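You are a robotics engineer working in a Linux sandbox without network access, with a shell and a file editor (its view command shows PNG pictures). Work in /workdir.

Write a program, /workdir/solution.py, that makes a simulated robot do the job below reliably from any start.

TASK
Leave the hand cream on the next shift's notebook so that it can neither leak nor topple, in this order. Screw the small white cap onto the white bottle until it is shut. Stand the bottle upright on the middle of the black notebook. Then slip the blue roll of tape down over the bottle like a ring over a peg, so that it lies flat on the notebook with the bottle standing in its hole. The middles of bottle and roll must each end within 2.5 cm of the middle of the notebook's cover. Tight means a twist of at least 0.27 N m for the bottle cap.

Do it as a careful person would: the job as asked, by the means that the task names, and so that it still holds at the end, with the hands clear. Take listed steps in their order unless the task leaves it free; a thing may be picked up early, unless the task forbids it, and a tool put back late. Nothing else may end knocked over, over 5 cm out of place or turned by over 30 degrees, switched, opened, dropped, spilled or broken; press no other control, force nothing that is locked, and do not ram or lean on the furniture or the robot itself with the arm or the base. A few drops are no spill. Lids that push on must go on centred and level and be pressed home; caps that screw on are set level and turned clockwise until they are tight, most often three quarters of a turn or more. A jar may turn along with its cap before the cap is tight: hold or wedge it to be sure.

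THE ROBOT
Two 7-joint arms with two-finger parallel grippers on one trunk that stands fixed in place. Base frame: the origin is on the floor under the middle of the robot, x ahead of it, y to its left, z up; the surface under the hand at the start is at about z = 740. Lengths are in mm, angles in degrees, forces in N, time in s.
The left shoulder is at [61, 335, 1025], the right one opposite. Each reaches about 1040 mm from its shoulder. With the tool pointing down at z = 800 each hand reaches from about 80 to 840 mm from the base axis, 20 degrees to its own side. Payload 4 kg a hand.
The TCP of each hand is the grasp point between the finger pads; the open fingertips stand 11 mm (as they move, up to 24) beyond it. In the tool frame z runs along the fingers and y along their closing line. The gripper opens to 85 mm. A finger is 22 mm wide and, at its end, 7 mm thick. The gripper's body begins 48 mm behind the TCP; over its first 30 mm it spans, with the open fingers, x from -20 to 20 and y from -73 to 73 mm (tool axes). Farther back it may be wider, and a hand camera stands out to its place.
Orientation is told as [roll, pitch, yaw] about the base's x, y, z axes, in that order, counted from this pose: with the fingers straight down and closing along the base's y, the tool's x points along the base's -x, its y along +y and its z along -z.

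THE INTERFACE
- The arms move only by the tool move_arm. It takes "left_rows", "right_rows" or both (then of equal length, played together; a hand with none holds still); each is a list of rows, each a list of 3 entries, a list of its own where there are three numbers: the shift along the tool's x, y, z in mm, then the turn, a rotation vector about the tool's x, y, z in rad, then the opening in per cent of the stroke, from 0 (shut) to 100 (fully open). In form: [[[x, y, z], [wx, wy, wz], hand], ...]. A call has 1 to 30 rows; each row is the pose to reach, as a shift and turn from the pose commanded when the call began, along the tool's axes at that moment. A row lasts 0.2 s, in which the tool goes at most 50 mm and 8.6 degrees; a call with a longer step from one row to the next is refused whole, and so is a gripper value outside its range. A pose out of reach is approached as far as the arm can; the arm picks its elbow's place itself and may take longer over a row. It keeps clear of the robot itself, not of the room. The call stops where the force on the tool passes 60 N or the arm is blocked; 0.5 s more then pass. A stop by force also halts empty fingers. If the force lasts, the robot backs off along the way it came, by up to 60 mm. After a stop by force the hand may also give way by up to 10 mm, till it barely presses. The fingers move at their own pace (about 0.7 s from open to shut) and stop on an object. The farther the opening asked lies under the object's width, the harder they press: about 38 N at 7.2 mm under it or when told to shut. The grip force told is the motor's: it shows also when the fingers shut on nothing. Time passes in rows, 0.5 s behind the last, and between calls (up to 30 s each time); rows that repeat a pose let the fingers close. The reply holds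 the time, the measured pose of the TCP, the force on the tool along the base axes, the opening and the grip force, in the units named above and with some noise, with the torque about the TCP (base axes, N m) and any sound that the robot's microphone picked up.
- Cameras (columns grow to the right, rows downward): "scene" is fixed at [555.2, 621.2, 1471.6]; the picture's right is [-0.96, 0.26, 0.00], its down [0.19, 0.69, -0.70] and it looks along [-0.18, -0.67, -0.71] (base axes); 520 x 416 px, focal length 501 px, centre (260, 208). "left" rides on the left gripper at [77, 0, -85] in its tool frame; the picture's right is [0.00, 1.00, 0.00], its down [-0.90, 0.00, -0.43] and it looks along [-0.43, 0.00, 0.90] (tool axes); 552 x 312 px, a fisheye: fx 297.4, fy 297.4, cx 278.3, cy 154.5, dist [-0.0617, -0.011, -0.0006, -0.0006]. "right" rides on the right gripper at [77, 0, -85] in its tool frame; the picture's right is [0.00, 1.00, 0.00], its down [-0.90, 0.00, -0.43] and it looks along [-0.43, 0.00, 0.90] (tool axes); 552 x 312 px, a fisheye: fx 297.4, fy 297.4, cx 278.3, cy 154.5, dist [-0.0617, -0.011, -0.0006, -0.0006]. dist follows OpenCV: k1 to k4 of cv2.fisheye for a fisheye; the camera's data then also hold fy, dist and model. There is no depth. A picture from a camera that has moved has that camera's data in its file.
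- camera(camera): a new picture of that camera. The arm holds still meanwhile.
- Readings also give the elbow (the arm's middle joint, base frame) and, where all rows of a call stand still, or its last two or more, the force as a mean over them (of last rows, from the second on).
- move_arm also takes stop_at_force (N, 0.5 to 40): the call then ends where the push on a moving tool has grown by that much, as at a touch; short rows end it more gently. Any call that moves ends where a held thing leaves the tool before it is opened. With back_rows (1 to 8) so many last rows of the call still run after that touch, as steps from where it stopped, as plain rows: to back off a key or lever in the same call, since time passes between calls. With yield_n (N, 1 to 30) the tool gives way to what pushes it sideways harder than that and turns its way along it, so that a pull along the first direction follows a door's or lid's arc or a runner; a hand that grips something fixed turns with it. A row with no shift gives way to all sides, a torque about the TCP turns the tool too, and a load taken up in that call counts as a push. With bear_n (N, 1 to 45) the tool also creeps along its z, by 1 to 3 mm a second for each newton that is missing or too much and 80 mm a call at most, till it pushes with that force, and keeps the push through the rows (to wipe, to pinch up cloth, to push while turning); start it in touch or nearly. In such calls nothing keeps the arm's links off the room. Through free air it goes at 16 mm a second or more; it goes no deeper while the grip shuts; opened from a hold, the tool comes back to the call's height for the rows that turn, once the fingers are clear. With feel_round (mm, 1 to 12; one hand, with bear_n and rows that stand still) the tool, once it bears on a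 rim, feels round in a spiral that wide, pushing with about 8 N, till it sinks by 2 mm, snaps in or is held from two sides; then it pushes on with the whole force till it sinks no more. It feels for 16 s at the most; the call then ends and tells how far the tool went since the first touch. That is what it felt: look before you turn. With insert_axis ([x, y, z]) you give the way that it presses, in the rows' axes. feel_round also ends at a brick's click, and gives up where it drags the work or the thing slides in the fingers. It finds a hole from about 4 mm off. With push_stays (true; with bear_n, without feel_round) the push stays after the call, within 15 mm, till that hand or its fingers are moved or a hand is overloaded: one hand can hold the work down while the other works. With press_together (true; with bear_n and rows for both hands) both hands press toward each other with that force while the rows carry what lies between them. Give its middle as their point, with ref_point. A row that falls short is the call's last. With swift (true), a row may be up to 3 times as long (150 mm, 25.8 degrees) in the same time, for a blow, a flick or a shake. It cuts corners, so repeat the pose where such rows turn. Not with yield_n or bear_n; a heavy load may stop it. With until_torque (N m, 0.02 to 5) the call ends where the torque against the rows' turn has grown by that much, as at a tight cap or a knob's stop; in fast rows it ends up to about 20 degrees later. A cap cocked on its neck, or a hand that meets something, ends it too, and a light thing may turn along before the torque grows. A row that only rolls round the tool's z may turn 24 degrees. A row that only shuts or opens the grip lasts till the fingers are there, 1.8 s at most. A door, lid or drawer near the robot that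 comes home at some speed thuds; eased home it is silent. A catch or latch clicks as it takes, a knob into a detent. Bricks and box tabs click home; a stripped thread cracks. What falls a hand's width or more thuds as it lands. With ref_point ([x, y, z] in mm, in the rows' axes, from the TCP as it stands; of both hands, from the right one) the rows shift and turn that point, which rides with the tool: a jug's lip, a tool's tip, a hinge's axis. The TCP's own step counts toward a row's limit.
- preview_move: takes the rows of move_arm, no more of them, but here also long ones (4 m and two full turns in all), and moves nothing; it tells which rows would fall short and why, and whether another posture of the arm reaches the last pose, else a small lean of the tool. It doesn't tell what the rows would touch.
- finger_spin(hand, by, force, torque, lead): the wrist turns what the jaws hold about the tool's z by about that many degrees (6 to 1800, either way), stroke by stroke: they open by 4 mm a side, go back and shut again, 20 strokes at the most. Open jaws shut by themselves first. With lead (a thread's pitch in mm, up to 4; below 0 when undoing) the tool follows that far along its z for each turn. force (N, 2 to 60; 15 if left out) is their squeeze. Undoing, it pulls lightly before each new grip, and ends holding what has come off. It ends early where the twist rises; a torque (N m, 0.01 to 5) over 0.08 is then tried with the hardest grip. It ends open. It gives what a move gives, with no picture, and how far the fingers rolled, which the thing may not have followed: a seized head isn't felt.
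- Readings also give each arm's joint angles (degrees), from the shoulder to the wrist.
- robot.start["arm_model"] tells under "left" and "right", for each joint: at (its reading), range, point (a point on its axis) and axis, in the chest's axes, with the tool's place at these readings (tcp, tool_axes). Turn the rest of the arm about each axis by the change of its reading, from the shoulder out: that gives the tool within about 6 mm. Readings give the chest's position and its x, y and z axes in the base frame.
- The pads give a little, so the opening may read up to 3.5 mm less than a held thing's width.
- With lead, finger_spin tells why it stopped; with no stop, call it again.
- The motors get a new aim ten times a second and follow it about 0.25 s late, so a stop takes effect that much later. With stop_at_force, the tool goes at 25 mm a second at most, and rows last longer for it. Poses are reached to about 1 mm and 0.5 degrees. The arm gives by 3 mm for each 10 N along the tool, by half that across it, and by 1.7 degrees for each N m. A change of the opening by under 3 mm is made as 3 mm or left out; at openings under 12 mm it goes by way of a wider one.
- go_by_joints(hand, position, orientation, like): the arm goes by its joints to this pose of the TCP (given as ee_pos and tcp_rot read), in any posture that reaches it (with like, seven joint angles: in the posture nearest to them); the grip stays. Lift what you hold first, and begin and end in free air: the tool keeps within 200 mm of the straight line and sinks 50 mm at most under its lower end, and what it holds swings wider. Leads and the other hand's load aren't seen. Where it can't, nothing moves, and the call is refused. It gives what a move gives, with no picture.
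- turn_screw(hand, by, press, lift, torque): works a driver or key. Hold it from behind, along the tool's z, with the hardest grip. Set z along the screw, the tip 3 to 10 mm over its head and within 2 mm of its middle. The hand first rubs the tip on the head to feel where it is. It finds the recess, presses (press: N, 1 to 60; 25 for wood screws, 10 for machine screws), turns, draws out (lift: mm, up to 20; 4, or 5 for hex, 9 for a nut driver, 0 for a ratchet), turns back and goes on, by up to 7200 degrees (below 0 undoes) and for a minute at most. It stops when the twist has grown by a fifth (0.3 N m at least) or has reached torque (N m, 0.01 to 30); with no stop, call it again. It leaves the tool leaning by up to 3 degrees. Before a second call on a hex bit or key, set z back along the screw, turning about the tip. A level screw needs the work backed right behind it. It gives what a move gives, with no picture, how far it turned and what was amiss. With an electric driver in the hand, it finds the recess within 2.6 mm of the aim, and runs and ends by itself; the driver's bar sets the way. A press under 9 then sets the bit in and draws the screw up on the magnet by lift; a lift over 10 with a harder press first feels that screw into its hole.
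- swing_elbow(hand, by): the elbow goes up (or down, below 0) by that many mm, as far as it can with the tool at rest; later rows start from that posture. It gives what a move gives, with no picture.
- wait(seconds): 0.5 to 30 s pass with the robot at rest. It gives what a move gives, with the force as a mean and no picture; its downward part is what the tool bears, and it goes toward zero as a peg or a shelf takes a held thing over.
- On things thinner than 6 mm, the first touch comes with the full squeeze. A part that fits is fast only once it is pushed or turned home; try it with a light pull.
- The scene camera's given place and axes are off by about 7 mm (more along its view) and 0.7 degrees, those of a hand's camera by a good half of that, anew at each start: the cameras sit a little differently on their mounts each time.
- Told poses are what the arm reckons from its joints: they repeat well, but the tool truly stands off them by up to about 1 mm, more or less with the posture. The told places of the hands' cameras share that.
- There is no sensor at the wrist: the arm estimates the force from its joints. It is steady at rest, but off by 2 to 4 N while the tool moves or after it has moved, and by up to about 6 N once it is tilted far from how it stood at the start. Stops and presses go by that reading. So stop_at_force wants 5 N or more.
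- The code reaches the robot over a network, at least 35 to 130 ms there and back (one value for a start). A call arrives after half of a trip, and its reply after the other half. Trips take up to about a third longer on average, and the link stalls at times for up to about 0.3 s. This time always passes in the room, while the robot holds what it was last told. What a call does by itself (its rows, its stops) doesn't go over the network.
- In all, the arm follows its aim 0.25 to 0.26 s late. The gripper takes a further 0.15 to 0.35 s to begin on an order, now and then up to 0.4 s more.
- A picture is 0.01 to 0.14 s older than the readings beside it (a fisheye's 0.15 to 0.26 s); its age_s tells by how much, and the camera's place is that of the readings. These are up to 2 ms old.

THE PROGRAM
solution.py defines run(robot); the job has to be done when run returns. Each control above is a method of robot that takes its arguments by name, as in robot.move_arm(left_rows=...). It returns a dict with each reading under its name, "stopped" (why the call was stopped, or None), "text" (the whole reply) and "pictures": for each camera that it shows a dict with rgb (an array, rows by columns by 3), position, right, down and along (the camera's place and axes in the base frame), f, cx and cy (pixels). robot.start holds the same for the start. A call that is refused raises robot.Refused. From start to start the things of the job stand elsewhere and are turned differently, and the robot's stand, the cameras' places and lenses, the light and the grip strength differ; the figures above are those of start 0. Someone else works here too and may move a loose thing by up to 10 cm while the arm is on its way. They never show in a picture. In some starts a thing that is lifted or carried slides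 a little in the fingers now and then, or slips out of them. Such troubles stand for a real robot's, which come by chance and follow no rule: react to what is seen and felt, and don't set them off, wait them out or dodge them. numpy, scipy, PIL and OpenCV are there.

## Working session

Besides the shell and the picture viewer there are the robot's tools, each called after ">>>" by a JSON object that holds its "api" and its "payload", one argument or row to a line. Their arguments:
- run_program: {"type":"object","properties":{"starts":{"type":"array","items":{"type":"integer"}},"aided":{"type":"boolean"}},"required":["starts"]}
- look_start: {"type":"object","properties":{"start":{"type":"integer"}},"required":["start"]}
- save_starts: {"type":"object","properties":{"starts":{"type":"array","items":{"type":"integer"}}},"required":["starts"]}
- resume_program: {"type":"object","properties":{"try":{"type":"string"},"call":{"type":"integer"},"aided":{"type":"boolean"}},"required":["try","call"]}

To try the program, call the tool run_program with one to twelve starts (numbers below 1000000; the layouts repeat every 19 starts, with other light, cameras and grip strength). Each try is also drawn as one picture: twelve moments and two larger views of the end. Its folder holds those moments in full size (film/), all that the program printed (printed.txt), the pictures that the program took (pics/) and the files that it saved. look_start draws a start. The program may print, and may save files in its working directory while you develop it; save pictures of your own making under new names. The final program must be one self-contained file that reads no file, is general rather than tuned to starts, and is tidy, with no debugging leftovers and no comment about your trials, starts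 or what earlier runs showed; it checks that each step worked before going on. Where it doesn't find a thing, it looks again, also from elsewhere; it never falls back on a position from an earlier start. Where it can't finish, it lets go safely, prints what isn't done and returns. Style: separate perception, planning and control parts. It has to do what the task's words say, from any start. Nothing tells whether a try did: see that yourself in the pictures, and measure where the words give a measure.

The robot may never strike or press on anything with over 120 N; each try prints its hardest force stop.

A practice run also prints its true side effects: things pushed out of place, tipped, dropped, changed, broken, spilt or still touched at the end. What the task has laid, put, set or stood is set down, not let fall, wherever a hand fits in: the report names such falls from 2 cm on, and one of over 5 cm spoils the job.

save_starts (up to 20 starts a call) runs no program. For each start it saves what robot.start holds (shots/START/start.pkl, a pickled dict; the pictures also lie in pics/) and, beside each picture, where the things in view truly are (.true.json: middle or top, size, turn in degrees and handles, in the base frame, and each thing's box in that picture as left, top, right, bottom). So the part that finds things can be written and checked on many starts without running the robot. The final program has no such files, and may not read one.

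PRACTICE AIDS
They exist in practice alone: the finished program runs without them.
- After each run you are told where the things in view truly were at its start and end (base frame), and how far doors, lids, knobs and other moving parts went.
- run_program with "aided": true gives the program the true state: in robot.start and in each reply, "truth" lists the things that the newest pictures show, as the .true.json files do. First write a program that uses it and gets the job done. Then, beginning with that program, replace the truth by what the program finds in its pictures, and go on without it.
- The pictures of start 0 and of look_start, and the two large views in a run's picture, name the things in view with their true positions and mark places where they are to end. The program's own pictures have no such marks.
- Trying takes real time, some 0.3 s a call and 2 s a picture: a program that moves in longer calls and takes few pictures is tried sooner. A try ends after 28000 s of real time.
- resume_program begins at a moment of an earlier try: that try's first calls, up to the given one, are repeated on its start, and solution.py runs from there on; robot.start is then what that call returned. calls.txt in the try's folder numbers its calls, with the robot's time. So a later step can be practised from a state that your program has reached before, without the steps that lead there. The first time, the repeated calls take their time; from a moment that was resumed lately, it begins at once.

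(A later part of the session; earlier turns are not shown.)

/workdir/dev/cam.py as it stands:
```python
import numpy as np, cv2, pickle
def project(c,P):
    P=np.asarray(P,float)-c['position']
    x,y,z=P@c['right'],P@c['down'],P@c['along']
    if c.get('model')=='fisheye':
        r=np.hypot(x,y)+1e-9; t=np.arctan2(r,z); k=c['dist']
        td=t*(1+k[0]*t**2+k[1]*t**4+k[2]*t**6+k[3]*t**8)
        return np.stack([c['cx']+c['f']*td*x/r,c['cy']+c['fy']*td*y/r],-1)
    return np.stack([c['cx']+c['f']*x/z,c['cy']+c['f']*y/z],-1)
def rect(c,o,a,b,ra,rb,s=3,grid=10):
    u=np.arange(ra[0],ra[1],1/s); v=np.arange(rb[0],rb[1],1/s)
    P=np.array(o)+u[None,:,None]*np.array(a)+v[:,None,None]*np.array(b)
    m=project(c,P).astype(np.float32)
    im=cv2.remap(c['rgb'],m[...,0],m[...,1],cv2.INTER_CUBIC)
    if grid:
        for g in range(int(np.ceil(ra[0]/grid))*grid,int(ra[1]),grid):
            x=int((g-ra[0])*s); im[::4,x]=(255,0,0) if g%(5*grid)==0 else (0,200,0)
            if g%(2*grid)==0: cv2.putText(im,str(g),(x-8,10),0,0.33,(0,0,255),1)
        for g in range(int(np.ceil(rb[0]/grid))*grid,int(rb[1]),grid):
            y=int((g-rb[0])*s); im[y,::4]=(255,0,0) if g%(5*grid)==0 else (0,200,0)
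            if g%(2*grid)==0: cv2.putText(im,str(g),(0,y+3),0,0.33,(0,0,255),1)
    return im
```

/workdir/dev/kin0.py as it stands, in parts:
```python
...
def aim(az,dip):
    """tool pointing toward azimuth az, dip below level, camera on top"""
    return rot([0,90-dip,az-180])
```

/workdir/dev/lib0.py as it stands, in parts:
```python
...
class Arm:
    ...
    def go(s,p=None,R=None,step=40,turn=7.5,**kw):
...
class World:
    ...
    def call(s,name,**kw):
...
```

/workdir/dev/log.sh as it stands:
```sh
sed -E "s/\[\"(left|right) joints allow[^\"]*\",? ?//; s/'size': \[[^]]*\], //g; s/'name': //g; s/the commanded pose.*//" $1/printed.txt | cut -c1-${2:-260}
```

```bash
cd /workdir/dev; bash log.sh ../runs/004_start17 | sed -E 's/ q \[[^]]*\]//; s/move_arm left //' | awk 'NR>1' | cut -c1-170 | sed -n '1,12p;20,112p'
```

```text
t 41.9 [554.8, 148.7, 845.3] [0.1, 0.1, -105.2] F [-2.2, 1.1, -1.6] M [0.21, -0.24, 0.24] gap 29.5 32.4 None ]
t 42.9 [554.7, 149.0, 843.1] [0.0, 0.1, -105.1] F [-0.8, 1.1, -1.2] M [0.3, -0.03, 0.03] gap 29.5 31.7 None ]
t 43.9 [554.7, 148.9, 840.7] [0.0, 0.0, -105.2] F [-1.4, 0.8, -2.2] M [0.19, -0.05, 0.05] gap 29.5 31.6 None ]
t 44.8 [554.6, 148.8, 840.6] [0.1, 0.0, -105.2] F [-1.3, 0.8, -1.5] M [0.21, -0.05, 0.04] gap 29.5 31.7 None ]
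t 45.8 [554.6, 148.7, 840.5] [0.1, 0.1, -105.2] F [-1.5, 1.1, 1.5] M [0.25, -0.02, 0.04] gap 29.5 32.0 None ]
t 46.8 [554.7, 148.6, 840.5] [0.1, 0.1, -105.1] F [-1.9, 1.5, 3.4] M [0.23, -0.02, 0.03] gap 29.5 32.0 None ]
t 47.7 [554.7, 148.6, 840.5] [0.1, 0.1, -105.1] F [-1.6, 1.3, 1.8] M [0.24, -0.04, 0.02] gap 29.5 31.3 None ]
t 48.7 [554.4, 148.8, 840.1] [0.0, 0.1, -105.1] F [-0.9, 1.3, -1.0] M [0.23, -0.03, 0.04] gap 38.3 0.1 None ]
t 50.9 [554.5, 148.4, 840.0] [0.1, 0.1, -59.9] F [-1.7, 0.1, -0.2] M [0.28, -0.29, 0.16] gap 38.3 0.0 None ]
t 52.0 [554.6, 148.5, 840.3] [0.2, 0.1, -59.9] F [-1.6, 0.5, -0.1] M [0.26, -0.23, 0.29] gap 29.2 32.4 None ]
t 53.4 [554.7, 148.6, 840.1] [0.0, 0.0, -74.9] F [-1.2, 0.5, -0.7] M [0.17, -0.1, 0.29] gap 29.2 31.6 None ]
    [555.0, 148.0, 822.0] 77.0 [0.33, -0.11, -0.29]
    [555.0, 148.0, 822.0] 17.0 [0.39, -0.11, -0.3]
t 60.7 [554.4, 148.7, 839.0] [0.1, -0.1, -149.7] F [-2.1, 1.3, -1.3] M [0.16, -0.33, 0.19] gap 29.2 31.6 None ]
    [555.0, 148.0, 822.0] 3.0 [0.4, -0.13, -0.33]
{'bottle cap', 'centre': [555.0, 148.0, 822.0], 'yaw': 3.0, 'tilt': 0, 'foot_top_z': [814.0, 829.0]} {'hand cream bottle', 'centre': [555.0, 148.0, 782.0], 'yaw': 56.0, '
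t 61.7 [554.4, 148.7, 839.1] [0.1, -0.1, -149.7] F [-2.0, 1.1, -1.3] M [0.19, -0.35, 0.18] gap 38.3 0.1 None ]
t 64.9 [554.4, 148.3, 839.2] [-0.1, -0.1, -59.9] F [-1.4, -0.6, -1.1] M [0.35, -0.27, 0.15] gap 38.3 0.1 None ]
t 66.3 [554.7, 148.6, 839.3] [-0.1, -0.1, -59.9] F [-1.8, 0.1, -1.1] M [0.23, -0.44, -0.02] gap 29.5 31.9 None ]
t 68.0 [554.8, 148.5, 839.1] [-0.1, -0.2, -74.8] F [-1.7, 0.6, -0.9] M [0.2, -0.46, -0.04] gap 29.5 32.2 None ]
    [555.0, 148.0, 821.0] -12.0 [0.37, -0.12, -0.29]
t 69.4 [554.8, 148.5, 839.0] [-0.1, -0.2, -90.0] F [-2.6, 1.0, -1.8] M [0.15, -0.24, 0.09] gap 29.5 31.5 None ]
    [555.0, 148.0, 821.0] -27.0 [0.41, -0.11, -0.31]
t 70.8 [554.7, 148.5, 838.8] [-0.1, -0.2, -105.0] F [-1.4, 0.7, -0.6] M [0.34, -0.2, 0.2] gap 29.5 31.9 None ]
    [555.0, 148.0, 821.0] -42.0 [0.4, -0.11, -0.3]
t 72.2 [554.5, 148.6, 838.7] [-0.1, -0.3, -119.6] F [-1.7, 1.5, -0.5] M [0.05, -0.24, 0.2] gap 29.5 32.0 None ]
    [555.0, 148.0, 821.0] -57.0 [0.39, -0.11, -0.29]
t 73.5 [554.6, 148.6, 838.5] [-0.1, -0.3, -134.7] F [-2.8, 1.3, -1.3] M [0.17, -0.37, 0.11] gap 29.5 31.8 None ]
    [555.0, 148.0, 821.0] -72.0 [0.39, -0.11, -0.3]
t 74.9 [554.3, 148.8, 838.4] [0.1, -0.3, -149.7] F [0.0, -0.2, -2.0] M [0.36, 0.03, 0.1] gap 29.5 31.6 None ]
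    [555.0, 148.0, 821.0] -87.0 [0.41, -0.14, -0.29]
{'bottle cap', 'centre': [555.0, 148.0, 821.0], 'yaw': -87.0, 'tilt': 0, 'foot_top_z': [813.0, 828.0]} {'hand cream bottle', 'centre': [555.0, 148.0, 782.0], 'yaw': 56.0,
t 76.1 [554.6, 148.8, 838.5] [0.0, -0.3, -149.7] F [-0.5, 1.4, -2.3] M [0.17, -0.1, 0.11] gap 38.3 0.2 None ]
t 79.3 [555.2, 148.4, 838.8] [0.0, -0.3, -59.9] F [-1.0, 1.4, -0.4] M [0.16, -0.15, 0.02] gap 38.3 0.0 None ]
t 80.5 [555.1, 148.4, 838.8] [-0.1, -0.3, -59.9] F [-1.3, 1.3, -0.7] M [0.09, -0.14, 0.11] gap 28.8 31.8 None ]
t 81.8 [554.9, 148.3, 838.6] [-0.1, -0.3, -74.8] F [-1.4, 1.0, -0.8] M [0.14, -0.21, 0.16] gap 28.8 32.1 None ]
    [555.0, 148.0, 820.0] -102.0 [0.32, -0.13, -0.41]
t 83.2 [554.8, 148.2, 838.4] [-0.1, -0.3, -89.8] F [-1.6, 0.9, -2.1] M [0.29, -0.12, 0.15] gap 28.8 31.9 None ]
    [555.0, 148.0, 820.0] -117.0 [0.34, -0.12, -0.41]
t 84.7 [554.6, 148.6, 838.2] [-0.1, -0.2, -104.8] F [-1.3, -0.5, -2.1] M [0.19, -0.09, 0.0] gap 28.8 31.7 None ]
    [555.0, 148.0, 820.0] -132.0 [0.26, -0.12, -0.44]
t 86.1 [554.4, 148.7, 838.1] [-0.1, -0.3, -119.8] F [-2.2, 0.3, -0.7] M [0.23, -0.25, 0.09] gap 28.8 32.1 None ]
    [555.0, 148.0, 820.0] -147.0 [0.32, 0.01, -0.42]
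t 87.5 [554.7, 148.8, 837.9] [0.1, -0.3, -134.2] F [-2.6, 0.8, -2.8] M [0.05, -0.24, 0.38] gap 28.8 32.3 None ]
    [555.0, 148.0, 820.0] -161.0 [0.3, -0.18, -0.63]
t 88.8 [554.7, 148.7, 837.8] [0.1, -0.1, -149.2] F [-0.8, 0.1, -0.4] M [0.02, -0.01, 0.67] gap 28.8 31.8 None ]
    [556.0, 148.0, 820.0] -176.0 [0.41, -0.18, -1.01]
{'bottle cap', 'centre': [556.0, 148.0, 820.0], 'yaw': -176.0, 'tilt': 0, 'foot_top_z': [812.0, 827.0]} {'hand cream bottle', 'centre': [555.0, 148.0, 782.0], 'yaw': 56.0
t 89.9 [554.9, 148.6, 838.4] [0.1, 0.0, -149.9] F [-1.5, 1.3, -2.0] M [0.05, -0.17, 0.05] gap 38.3 0.0 None ]
t 93.0 [555.1, 149.1, 838.5] [0.1, -0.1, -59.9] F [-0.8, 1.2, -2.4] M [0.13, -0.23, -0.02] gap 38.3 0.1 None ]
t 94.4 [554.8, 148.9, 838.6] [0.0, -0.1, -59.9] F [-1.3, 0.9, -2.6] M [0.02, -0.39, 0.03] gap 29.5 31.8 None ]
t 95.4 [554.8, 148.7, 838.6] [0.0, 0.0, -61.6] F [-1.7, 0.9, -1.9] M [0.11, -0.11, -0.27] gap 29.5 31.6 stopped in row 2 (left hand): the torque grew by the amount asked;
    [555.0, 148.0, 820.0] -176.0 [0.43, -0.1, -0.21]
{'bottle cap', 'centre': [555.0, 148.0, 820.0], 'yaw': -176.0, 'tilt': 0, 'foot_top_z': [812.0, 827.0]} {'hand cream bottle', 'centre': [555.0, 148.0, 782.0], 'yaw': 57.0
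t 96.4 [555.1, 148.7, 838.6] [0.0, -0.1, -62.6] F [0.1, 1.4, -2.1] M [-0.01, -0.05, 0.09] gap 29.5 31.8 None ]
    [812.0, 827.0] -177.0 56.0 [0.35, -0.22, -0.58]
t 97.5 [555.3, 148.4, 838.7] [0.0, -0.1, -63.4] F [1.1, 1.0, -1.2] M [-0.17, 0.04, 0.46] gap 29.5 31.7 None ]
    [812.0, 827.0] -178.0 56.0 [0.38, -0.27, -0.82]
t 98.5 [555.5, 148.4, 838.7] [0.0, -0.1, -64.7] F [-0.7, 1.1, -1.4] M [0.17, -0.06, 0.7] gap 29.5 31.9 None ]
    [812.0, 827.0] -179.0 56.0 [0.37, -0.29, -1.0]
t 99.6 [555.2, 148.8, 838.7] [0.0, -0.1, -66.3] F [-1.2, 1.9, -1.1] M [-0.22, -0.54, 0.78] gap 29.5 32.1 None ]
    [812.0, 827.0] -179.0 56.0 [0.37, -0.29, -0.93]
t 100.6 [555.4, 148.9, 838.7] [0.0, -0.1, -67.7] F [-2.6, 1.1, -1.1] M [0.11, -0.37, 0.63] gap 29.5 31.6 None ]
    [812.0, 827.0] -179.0 56.0 [0.37, -0.28, -0.91]
t 101.6 [555.4, 149.2, 838.7] [0.0, -0.1, -69.2] F [-2.8, 0.6, -1.8] M [0.11, -0.32, 0.48] gap 29.2 31.7 None ]
    [812.0, 827.0] -179.0 56.0 [0.37, -0.28, -0.9]
t 102.7 [555.2, 148.7, 838.7] [0.0, -0.1, -71.0] F [-1.2, 1.6, -2.2] M [0.19, -0.31, 0.33] gap 29.2 31.5 None ]
    [812.0, 827.0] -178.0 56.0 [0.41, -0.24, -0.85]
t 103.7 [555.3, 148.9, 838.7] [0.0, -0.1, -72.6] F [-1.2, 1.5, -1.9] M [0.28, -0.31, 0.41] gap 29.2 32.1 None ]
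    [812.0, 827.0] -178.0 56.0 [0.42, -0.25, -0.87]
t 104.8 [555.3, 149.0, 838.7] [0.0, -0.1, -73.7] F [-1.7, 1.9, -1.5] M [-0.03, -0.29, 0.51] gap 29.2 31.1 None ]
    [812.0, 827.0] -179.0 56.0 [0.41, -0.25, -0.93]
t 105.8 [555.4, 149.1, 838.7] [0.0, -0.1, -75.2] F [-1.1, 1.1, -1.9] M [0.2, -0.11, 0.64] gap 29.2 31.9 None ]
    [812.0, 827.0] -179.0 56.0 [0.41, -0.25, -0.94]
t 106.8 [555.5, 149.2, 838.7] [0.0, -0.2, -76.6] F [-1.6, 0.1, -1.5] M [0.33, -0.3, 0.75] gap 29.2 31.4 None ]
    [812.0, 827.0] -179.0 56.0 [0.42, -0.26, -0.99]
t 107.9 [555.2, 148.6, 838.7] [0.0, -0.1, -78.0] F [-0.3, 1.8, -2.2] M [0.27, -0.19, 0.71] gap 29.2 31.7 None ]
    [812.0, 827.0] -179.0 56.0 [0.4, -0.23, -0.98]
t 108.9 [555.3, 148.8, 838.7] [0.0, -0.2, -79.6] F [-0.1, 1.0, -1.5] M [0.32, -0.15, 0.8] gap 29.2 31.7 None ]
    [812.0, 827.0] -179.0 55.0 [0.38, -0.22, -1.04]
t 110.0 [555.5, 148.9, 838.7] [0.0, -0.2, -80.8] F [-0.7, 1.2, -1.9] M [0.36, -0.17, 0.83] gap 29.2 31.4 None ]
    [812.0, 827.0] -179.0 55.0 [0.38, -0.22, -1.07]
t 111.0 [555.4, 149.1, 838.7] [0.0, -0.2, -82.6] F [-2.3, 0.6, -2.3] M [0.38, -0.27, 0.89] gap 29.2 31.3 None ]
    [812.0, 827.0] -179.0 55.0 [0.36, -0.2, -1.01]
t 112.0 [555.4, 148.6, 838.7] [0.0, -0.1, -83.9] F [-1.9, 1.0, -2.7] M [0.27, -0.3, 0.72] gap 29.5 31.9 None ]
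    [812.0, 827.0] -179.0 55.0 [0.42, -0.23, -1.01]
t 113.1 [555.4, 148.6, 838.7] [0.0, -0.1, -85.6] F [-1.9, 2.2, -2.6] M [-0.08, -0.26, 0.84] gap 29.5 31.4 None ]
    [812.0, 827.0] -179.0 55.0 [0.38, -0.2, -0.97]
t 114.1 [554.8, 149.0, 838.7] [0.0, -0.1, -87.3] F [-1.2, 1.8, -3.3] M [-0.06, -0.37, 0.61] gap 29.5 31.7 None ]
    [813.0, 827.0] -179.0 56.0 [0.47, -0.25, -0.92]
t 115.2 [555.2, 149.0, 838.6] [0.1, -0.1, -88.8] F [-1.2, 2.1, -2.8] M [0.03, -0.29, 0.65] gap 29.5 32.1 None ]
    [812.0, 827.0] -179.0 56.0 [0.48, -0.17, -0.84]
t 116.2 [555.2, 148.8, 838.6] [0.1, -0.1, -90.1] F [-1.1, 2.8, -1.5] M [0.09, -0.26, 0.47] gap 29.5 32.5 None ]
    [812.0, 827.0] -179.0 56.0 [0.5, -0.18, -0.81]
t 117.2 [555.3, 148.9, 838.7] [0.1, 0.0, -91.6] F [0.0, 2.9, -1.6] M [0.04, -0.25, 0.66] gap 29.5 31.9 None ]
    [812.0, 827.0] -179.0 56.0 [0.49, -0.17, -0.8]
t 118.3 [555.4, 148.9, 838.7] [0.0, -0.1, -93.2] F [-1.3, 1.7, -2.3] M [0.09, -0.15, 0.65] gap 29.5 32.0 None ]
    [812.0, 827.0] -179.0 56.0 [0.48, -0.15, -0.77]
t 119.3 [555.4, 148.9, 838.7] [0.0, -0.1, -94.9] F [-1.4, 1.2, -1.0] M [0.02, -0.3, 0.62] gap 29.2 32.2 None ]
    [812.0, 827.0] -179.0 56.0 [0.45, -0.13, -0.74]
t 120.3 [555.4, 149.0, 838.7] [0.0, -0.1, -96.3] F [-1.5, 0.7, -1.4] M [0.09, -0.16, 0.41] gap 29.2 31.9 None ]
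    [812.0, 827.0] -179.0 56.0 [0.44, -0.11, -0.76]
t 121.4 [555.4, 148.9, 838.7] [0.0, -0.1, -98.1] F [-1.4, -0.3, -0.7] M [0.09, -0.27, 0.47] gap 29.2 32.0 None ]
    [812.0, 827.0] -179.0 56.0 [0.44, -0.12, -0.72]
```

```bash
cd /workdir/dev; cat > exp4.py <<'E'
def run(robot):
    W=World(robot); L,Rr=W.L,W.Rr
    az=75; R=aim(az,90); c=np.array([555,148,0.0]); L.open=0
    def tr():
        W.call('camera',camera='right'); a,b=W.truth['bottle cap'],W.truth['hand cream bottle']
        print('      cap',a['centre'],a['tilt'],a['foot_top_z'],'bottle',b['centre'],b['tilt'],'holder',W.last['right_ee_pos'],W.last['right_wrist_force'])
    def up():
        L.go(L.cp+[0,0,18],step=6); L.cp=L.p; L.cR=L.R
    for off in ([1,0],[0,-1],[-2,0],[0,2],[2.2,-2.2],[-3,-3]):
        print('== off',off)
        p=c+[*off,0]
        L.go(p+[0,0,853],R); L.go(p+[0,0,838],step=2,stop_at_force=7); tr()
        r=W.call('move_arm',left_rows=[[[0,0,0],[0,0,0],0]]*3,bear_n=8,feel_round=5); L.cp=L.p; tr()
        up()
E
cat lib0.py kin0.py exp4.py > ../solution.py
python3 - <<'E'
import pickle,numpy as np
from cam import *
for s in range(19):
    st=pickle.load(open(f'../shots/{s}/start.pkl','rb')); out=[]
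    for cam in ('left','right'):
        c=st['pictures'][cam]; y0=c['position'][1]
        im=rect(c,[0,y0,740],[1,0,0],[0,1,0],(600,950),(-60,60),s=1,grid=0).astype(float)
        ch=np.percentile((im[...,0]-im[...,2])/(im.sum(2)+1),80,axis=0)
        g=np.convolve(ch,[1,1,1,0,-1,-1,-1],'same')[5:-5]
        out.append(605+int(g.argmin()))
    print(s,out,end='; ')
E
```

```text
0 [789, 783]; 1 [831, 831]; 2 [780, 800]; 3 [787, 784]; 4 [785, 792]; 5 [782, 792]; 6 [837, 841]; 7 [829, 832]; 8 [786, 778]; 9 [782, 788]; 10 [789, 787]; 11 [785, 787]; 12 [786, 788]; 13 [782, 788]; 14 [795, 792]; 15 [843, 835]; 16 [791, 782]; 17 [827, 833]; 18 [780, 780]; 
```

>>> {"api": "resume_program", "payload": {
  "try": "003_start17",
  "call": 19,
  "aided": true
}}

```text
start 17: the program ran to its end; ended at 120 s after 36 calls; force stops 0; side effects: cream is still touched; cream/cap is still touched; picture: runs/005_start17/film.png
truly, at the start (base frame, mm): hand cream bottle middle [555.0, 148.0, 781.0], turned 56.0 degrees; notebook middle [650.0, -17.0, 746.0], turned 51.0 degrees; masking tape middle [682.0, -333.0, 752.0], turned 153.0 degrees; bottle cap middle [560.0, 320.0, 747.0], turned 90.0 degrees
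truly, at the end (base frame, mm): hand cream bottle middle [557.0, 148.0, 782.0], turned 58.0 degrees; notebook middle [650.0, -17.0, 746.0], turned 51.0 degrees; masking tape middle [682.0, -333.0, 752.0], turned 153.0 degrees; bottle cap middle [557.0, 147.0, 841.0], turned 93.0 degrees
ed one ["left joints allow a turn about the tool's z of: [320.0, -120.0]", 'the left tool went since the first touch: [-1.5, 3.6, -7.5]', 'stopped in row 3 (left hand): it sank and bears again, or is held from two sides; the commanded pose is now the measured one']
      cap [557.0, 149.0, 823.0] 1 [815.0, 830.0] bottle [556.0, 149.0, 782.0] 1 holder [554.3, 141.3, 790.9] [-1.7, -1.5, -3.1]
move_arm left t 101.4 [556.1, 149.7, 858.3] [0.0, -0.2, -104.9] F [-1.5, 0.9, -2.0] M [0.41, -0.28, 0.13] gap 29.5 31.8 q [10.2, 41.3, -16.3, 84.5, 12.7, 56.1, -104.9] None ["left joints allow a turn about the tool's z of: [320.0, -120.0]"]
== off [-3, -3]
move_arm left t 102.4 [551.7, 144.9, 852.9] [-0.1, -0.1, -105.0] F [-0.3, 1.1, -0.9] M [0.14, -0.04, -0.08] gap 29.5 32.6 q [10.9, 41.4, -16.1, 85.4, 12.8, 55.0, -105.6] None ["left joints allow a turn about the tool's z of: [320.0, -120.0]"]
move_arm left t 104.2 [552.2, 144.7, 848.0] [0.0, -0.2, -104.9] F [-1.7, 1.0, -1.2] M [0.06, -0.14, 0.04] gap 29.5 31.9 q [11.1, 41.8, -15.9, 85.6, 12.8, 54.4, -105.6] stopped in row 6 (left hand): the force on the tool changed by as much as was asked; the commanded pose now lies on the row's line, as far along as the tool got ["left joints allow a turn about the tool's z of: [320.0, -120.0]", "stopped in row 6 (left hand): the force on the tool changed by as much as was asked; the commanded pose now lies on the row's line, as far along as the tool got"]
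      cap [552.0, 144.0, 830.0] 1 [823.0, 837.0] bottle [556.0, 149.0, 782.0] 1 holder [554.2, 141.3, 790.9] [-1.1, -0.7, -2.0]
move_arm left t 119.0 [556.5, 147.9, 840.4] [-0.2, 0.3, -105.0] F [-2.1, 1.5, -0.9] M [0.25, -0.26, 0.07] gap 29.2 31.8 q [12.0, 42.7, -14.0, 85.0, 12.0, 54.0, -104.6] stopped in row 3 (left hand): it sank and bears again, or is held from two sides; the commanded pose is now the measured one ["left joints allow a turn about the tool's z of: [320.0, -120.0]", 'the left tool went since the first touch: [4.2, 3.4, -7.5]', 'stopped in row 3 (left hand): it sank and bears again, or is held from two sides; the commanded pose is now the measured one']
      cap [557.0, 148.0, 823.0] 0 [815.0, 830.0] bottle [557.0, 148.0, 782.0] 0 holder [554.6, 139.9, 790.7] [-0.9, -2.0, -2.2]
move_arm left t 120.4 [556.6, 147.8, 858.7] [-0.2, 0.3, -105.0] F [-0.8, 0.9, -2.4] M [0.1, 0.0, 0.03] gap 29.2 32.1 q [11.9, 41.2, -14.2, 84.0, 11.5, 56.4, -104.1] None ["left joints allow a turn about the tool's z of: [320.0, -120.0]"]
```

```bash
cd /workdir/dev; bash log.sh ../runs/005_start17 500 | sed -E 's/ q \[[^]]*\]//; s/move_arm left //; s/stopped in row [0-9]+ \(left hand\): //; s/ M \[[^]]*\]//' | cut -c1-150; grep -o "since the first touch: [^']*" ../runs/005_start17/printed.txt
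```

```text
== off [1, 0]
t 38.9 [556.2, 148.4, 853.3] [-0.2, 0.1, -104.7] F [-1.9, 0.8, -1.0] gap 29.5 32.4 None ]
t 40.7 [556.6, 148.3, 848.0] [-0.2, 0.1, -104.7] F [-1.8, -0.3, 0.8] gap 29.5 31.7 the force on the tool changed by as much as was asked; 
      cap [557.0, 148.0, 830.0] 0 [823.0, 837.0] bottle [555.0, 148.0, 782.0] 0 holder [552.6, 140.5, 791.0] [-1.4, -1.3, -0.7]
t 45.4 [554.4, 149.8, 840.7] [0.1, -0.2, -104.7] F [-3.9, 0.8, -0.4] gap 29.5 31.7 it sank and bears again, or is held from two sides; 
      cap [555.0, 149.0, 823.0] 1 [815.0, 830.0] bottle [555.0, 149.0, 782.0] 1 holder [552.6, 141.3, 791.1] [-0.7, -0.3, -1.7]
t 47.1 [554.7, 149.8, 859.0] [0.1, -0.2, -104.7] F [-2.3, 0.9, -2.2] gap 29.5 31.6 None ]
== off [0, -1]
t 48.0 [555.1, 146.9, 852.2] [0.1, 0.3, -105.1] F [-1.3, 1.7, -0.5] gap 29.5 31.4 None ]
t 49.8 [555.1, 147.0, 847.9] [0.1, 0.3, -105.1] F [-1.5, 1.4, 0.9] gap 29.5 32.0 the force on the tool changed by as much as was asked; 
      cap [556.0, 147.0, 830.0] 0 [823.0, 837.0] bottle [555.0, 149.0, 782.0] 1 holder [552.6, 141.3, 791.1] [-0.6, -0.8, -1.0]
t 55.4 [555.6, 150.4, 840.7] [0.0, -0.1, -105.2] F [-2.6, 1.5, -0.6] gap 29.5 31.7 it sank and bears again, or is held from two sides; 
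      cap [556.0, 150.0, 823.0] 1 [815.0, 830.0] bottle [556.0, 149.0, 782.0] 1 holder [553.8, 141.6, 791.1] [-0.2, -1.3, -1.3]
t 57.1 [555.8, 150.4, 858.6] [0.0, -0.1, -105.2] F [-2.3, 1.1, -2.6] gap 29.5 31.7 None ]
== off [-2, 0]
t 58.0 [553.0, 147.8, 853.1] [0.0, -0.1, -105.2] F [-1.4, 1.4, -1.8] gap 29.5 31.5 None ]
t 59.9 [553.3, 147.5, 848.2] [0.0, -0.1, -105.2] F [-0.6, 1.8, -0.9] gap 29.5 31.9 the force on the tool changed by as much as was asked; 
      cap [554.0, 147.0, 830.0] 1 [823.0, 838.0] bottle [556.0, 149.0, 782.0] 1 holder [553.8, 141.5, 791.1] [-1.7, -1.6, -3.1]
t 65.5 [555.6, 149.5, 840.7] [0.0, 0.0, -105.2] F [-2.8, 1.9, -0.8] gap 29.5 31.7 it sank and bears again, or is held from two sides; 
      cap [556.0, 149.0, 823.0] 1 [815.0, 830.0] bottle [556.0, 148.0, 782.0] 1 holder [553.8, 140.8, 791.1] [-0.4, -1.6, -2.8]
t 66.9 [555.6, 149.5, 858.8] [0.0, 0.0, -105.2] F [-1.1, 1.4, -1.9] gap 29.5 31.7 None ]
== off [0, 2]
t 67.9 [555.2, 150.2, 852.9] [0.0, 0.0, -105.2] F [-2.2, 1.3, -1.1] gap 29.5 32.0 None ]
t 70.0 [555.8, 149.5, 840.7] [0.0, 0.0, -105.2] F [-3.6, 1.8, 4.7] gap 29.5 32.2 None ]
      cap [556.0, 149.0, 823.0] 1 [815.0, 830.0] bottle [556.0, 148.0, 782.0] 1 holder [553.9, 140.8, 791.0] [-2.0, -0.8, -2.6]
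t 86.9 [556.0, 145.9, 840.2] [0.0, 0.5, -105.6] F [-2.2, 3.2, 7.2] gap 29.5 31.5 None 'the left tool went since the first touch: [0.1, -3.6, -0.2]']
      cap [556.0, 146.0, 822.0] 0 [815.0, 830.0] bottle [556.0, 145.0, 781.0] 0 holder [554.1, 137.8, 791.0] [-3.0, -6.8, -1.3]
t 88.3 [554.6, 144.6, 852.9] [-0.2, 0.2, -105.7] F [-2.4, 1.3, -2.0] gap 29.5 31.6 None ]
== off [2.2, -2.2]
t 89.3 [556.9, 146.4, 853.1] [0.2, 0.0, -104.9] F [-0.6, 0.6, -1.4] gap 29.5 31.3 None ]
t 91.0 [557.4, 146.1, 848.3] [0.1, 0.0, -104.9] F [-2.1, 1.2, 0.3] gap 29.5 31.7 the force on the tool changed by as much as was asked; 
      cap [558.0, 146.0, 830.0] 1 [823.0, 837.0] bottle [556.0, 148.0, 782.0] 0 holder [554.1, 140.9, 790.9] [-1.1, -1.0, -2.4]
t 99.8 [556.3, 149.8, 840.8] [0.0, -0.1, -104.9] F [-2.5, 1.0, -0.6] gap 29.5 32.4 it sank and bears again, or is held from two sides; 
      cap [557.0, 149.0, 823.0] 1 [815.0, 830.0] bottle [556.0, 149.0, 782.0] 1 holder [554.3, 141.3, 790.9] [-1.7, -1.5, -3.1]
t 101.4 [556.1, 149.7, 858.3] [0.0, -0.2, -104.9] F [-1.5, 0.9, -2.0] gap 29.5 31.8 None ]
== off [-3, -3]
t 102.4 [551.7, 144.9, 852.9] [-0.1, -0.1, -105.0] F [-0.3, 1.1, -0.9] gap 29.5 32.6 None ]
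t 104.2 [552.2, 144.7, 848.0] [0.0, -0.2, -104.9] F [-1.7, 1.0, -1.2] gap 29.5 31.9 the force on the tool changed by as much as was asked; 
      cap [552.0, 144.0, 830.0] 1 [823.0, 837.0] bottle [556.0, 149.0, 782.0] 1 holder [554.2, 141.3, 790.9] [-1.1, -0.7, -2.0]
t 119.0 [556.5, 147.9, 840.4] [-0.2, 0.3, -105.0] F [-2.1, 1.5, -0.9] gap 29.2 31.8 it sank and bears again, or is held from two sides; 
      cap [557.0, 148.0, 823.0] 0 [815.0, 830.0] bottle [557.0, 148.0, 782.0] 0 holder [554.6, 139.9, 790.7] [-0.9, -2.0, -2.2]
t 120.4 [556.6, 147.8, 858.7] [-0.2, 0.3, -105.0] F [-0.8, 0.9, -2.4] gap 29.2 32.1 None ]
since the first touch: [-2.3, 1.8, -7.2]
since the first touch: [0.2, 3.7, -7.2]
since the first touch: [2.2, 2.0, -7.5]
since the first touch: [0.1, -3.6, -0.2]
since the first touch: [-1.5, 3.6, -7.5]
since the first touch: [4.2, 3.4, -7.5]
```

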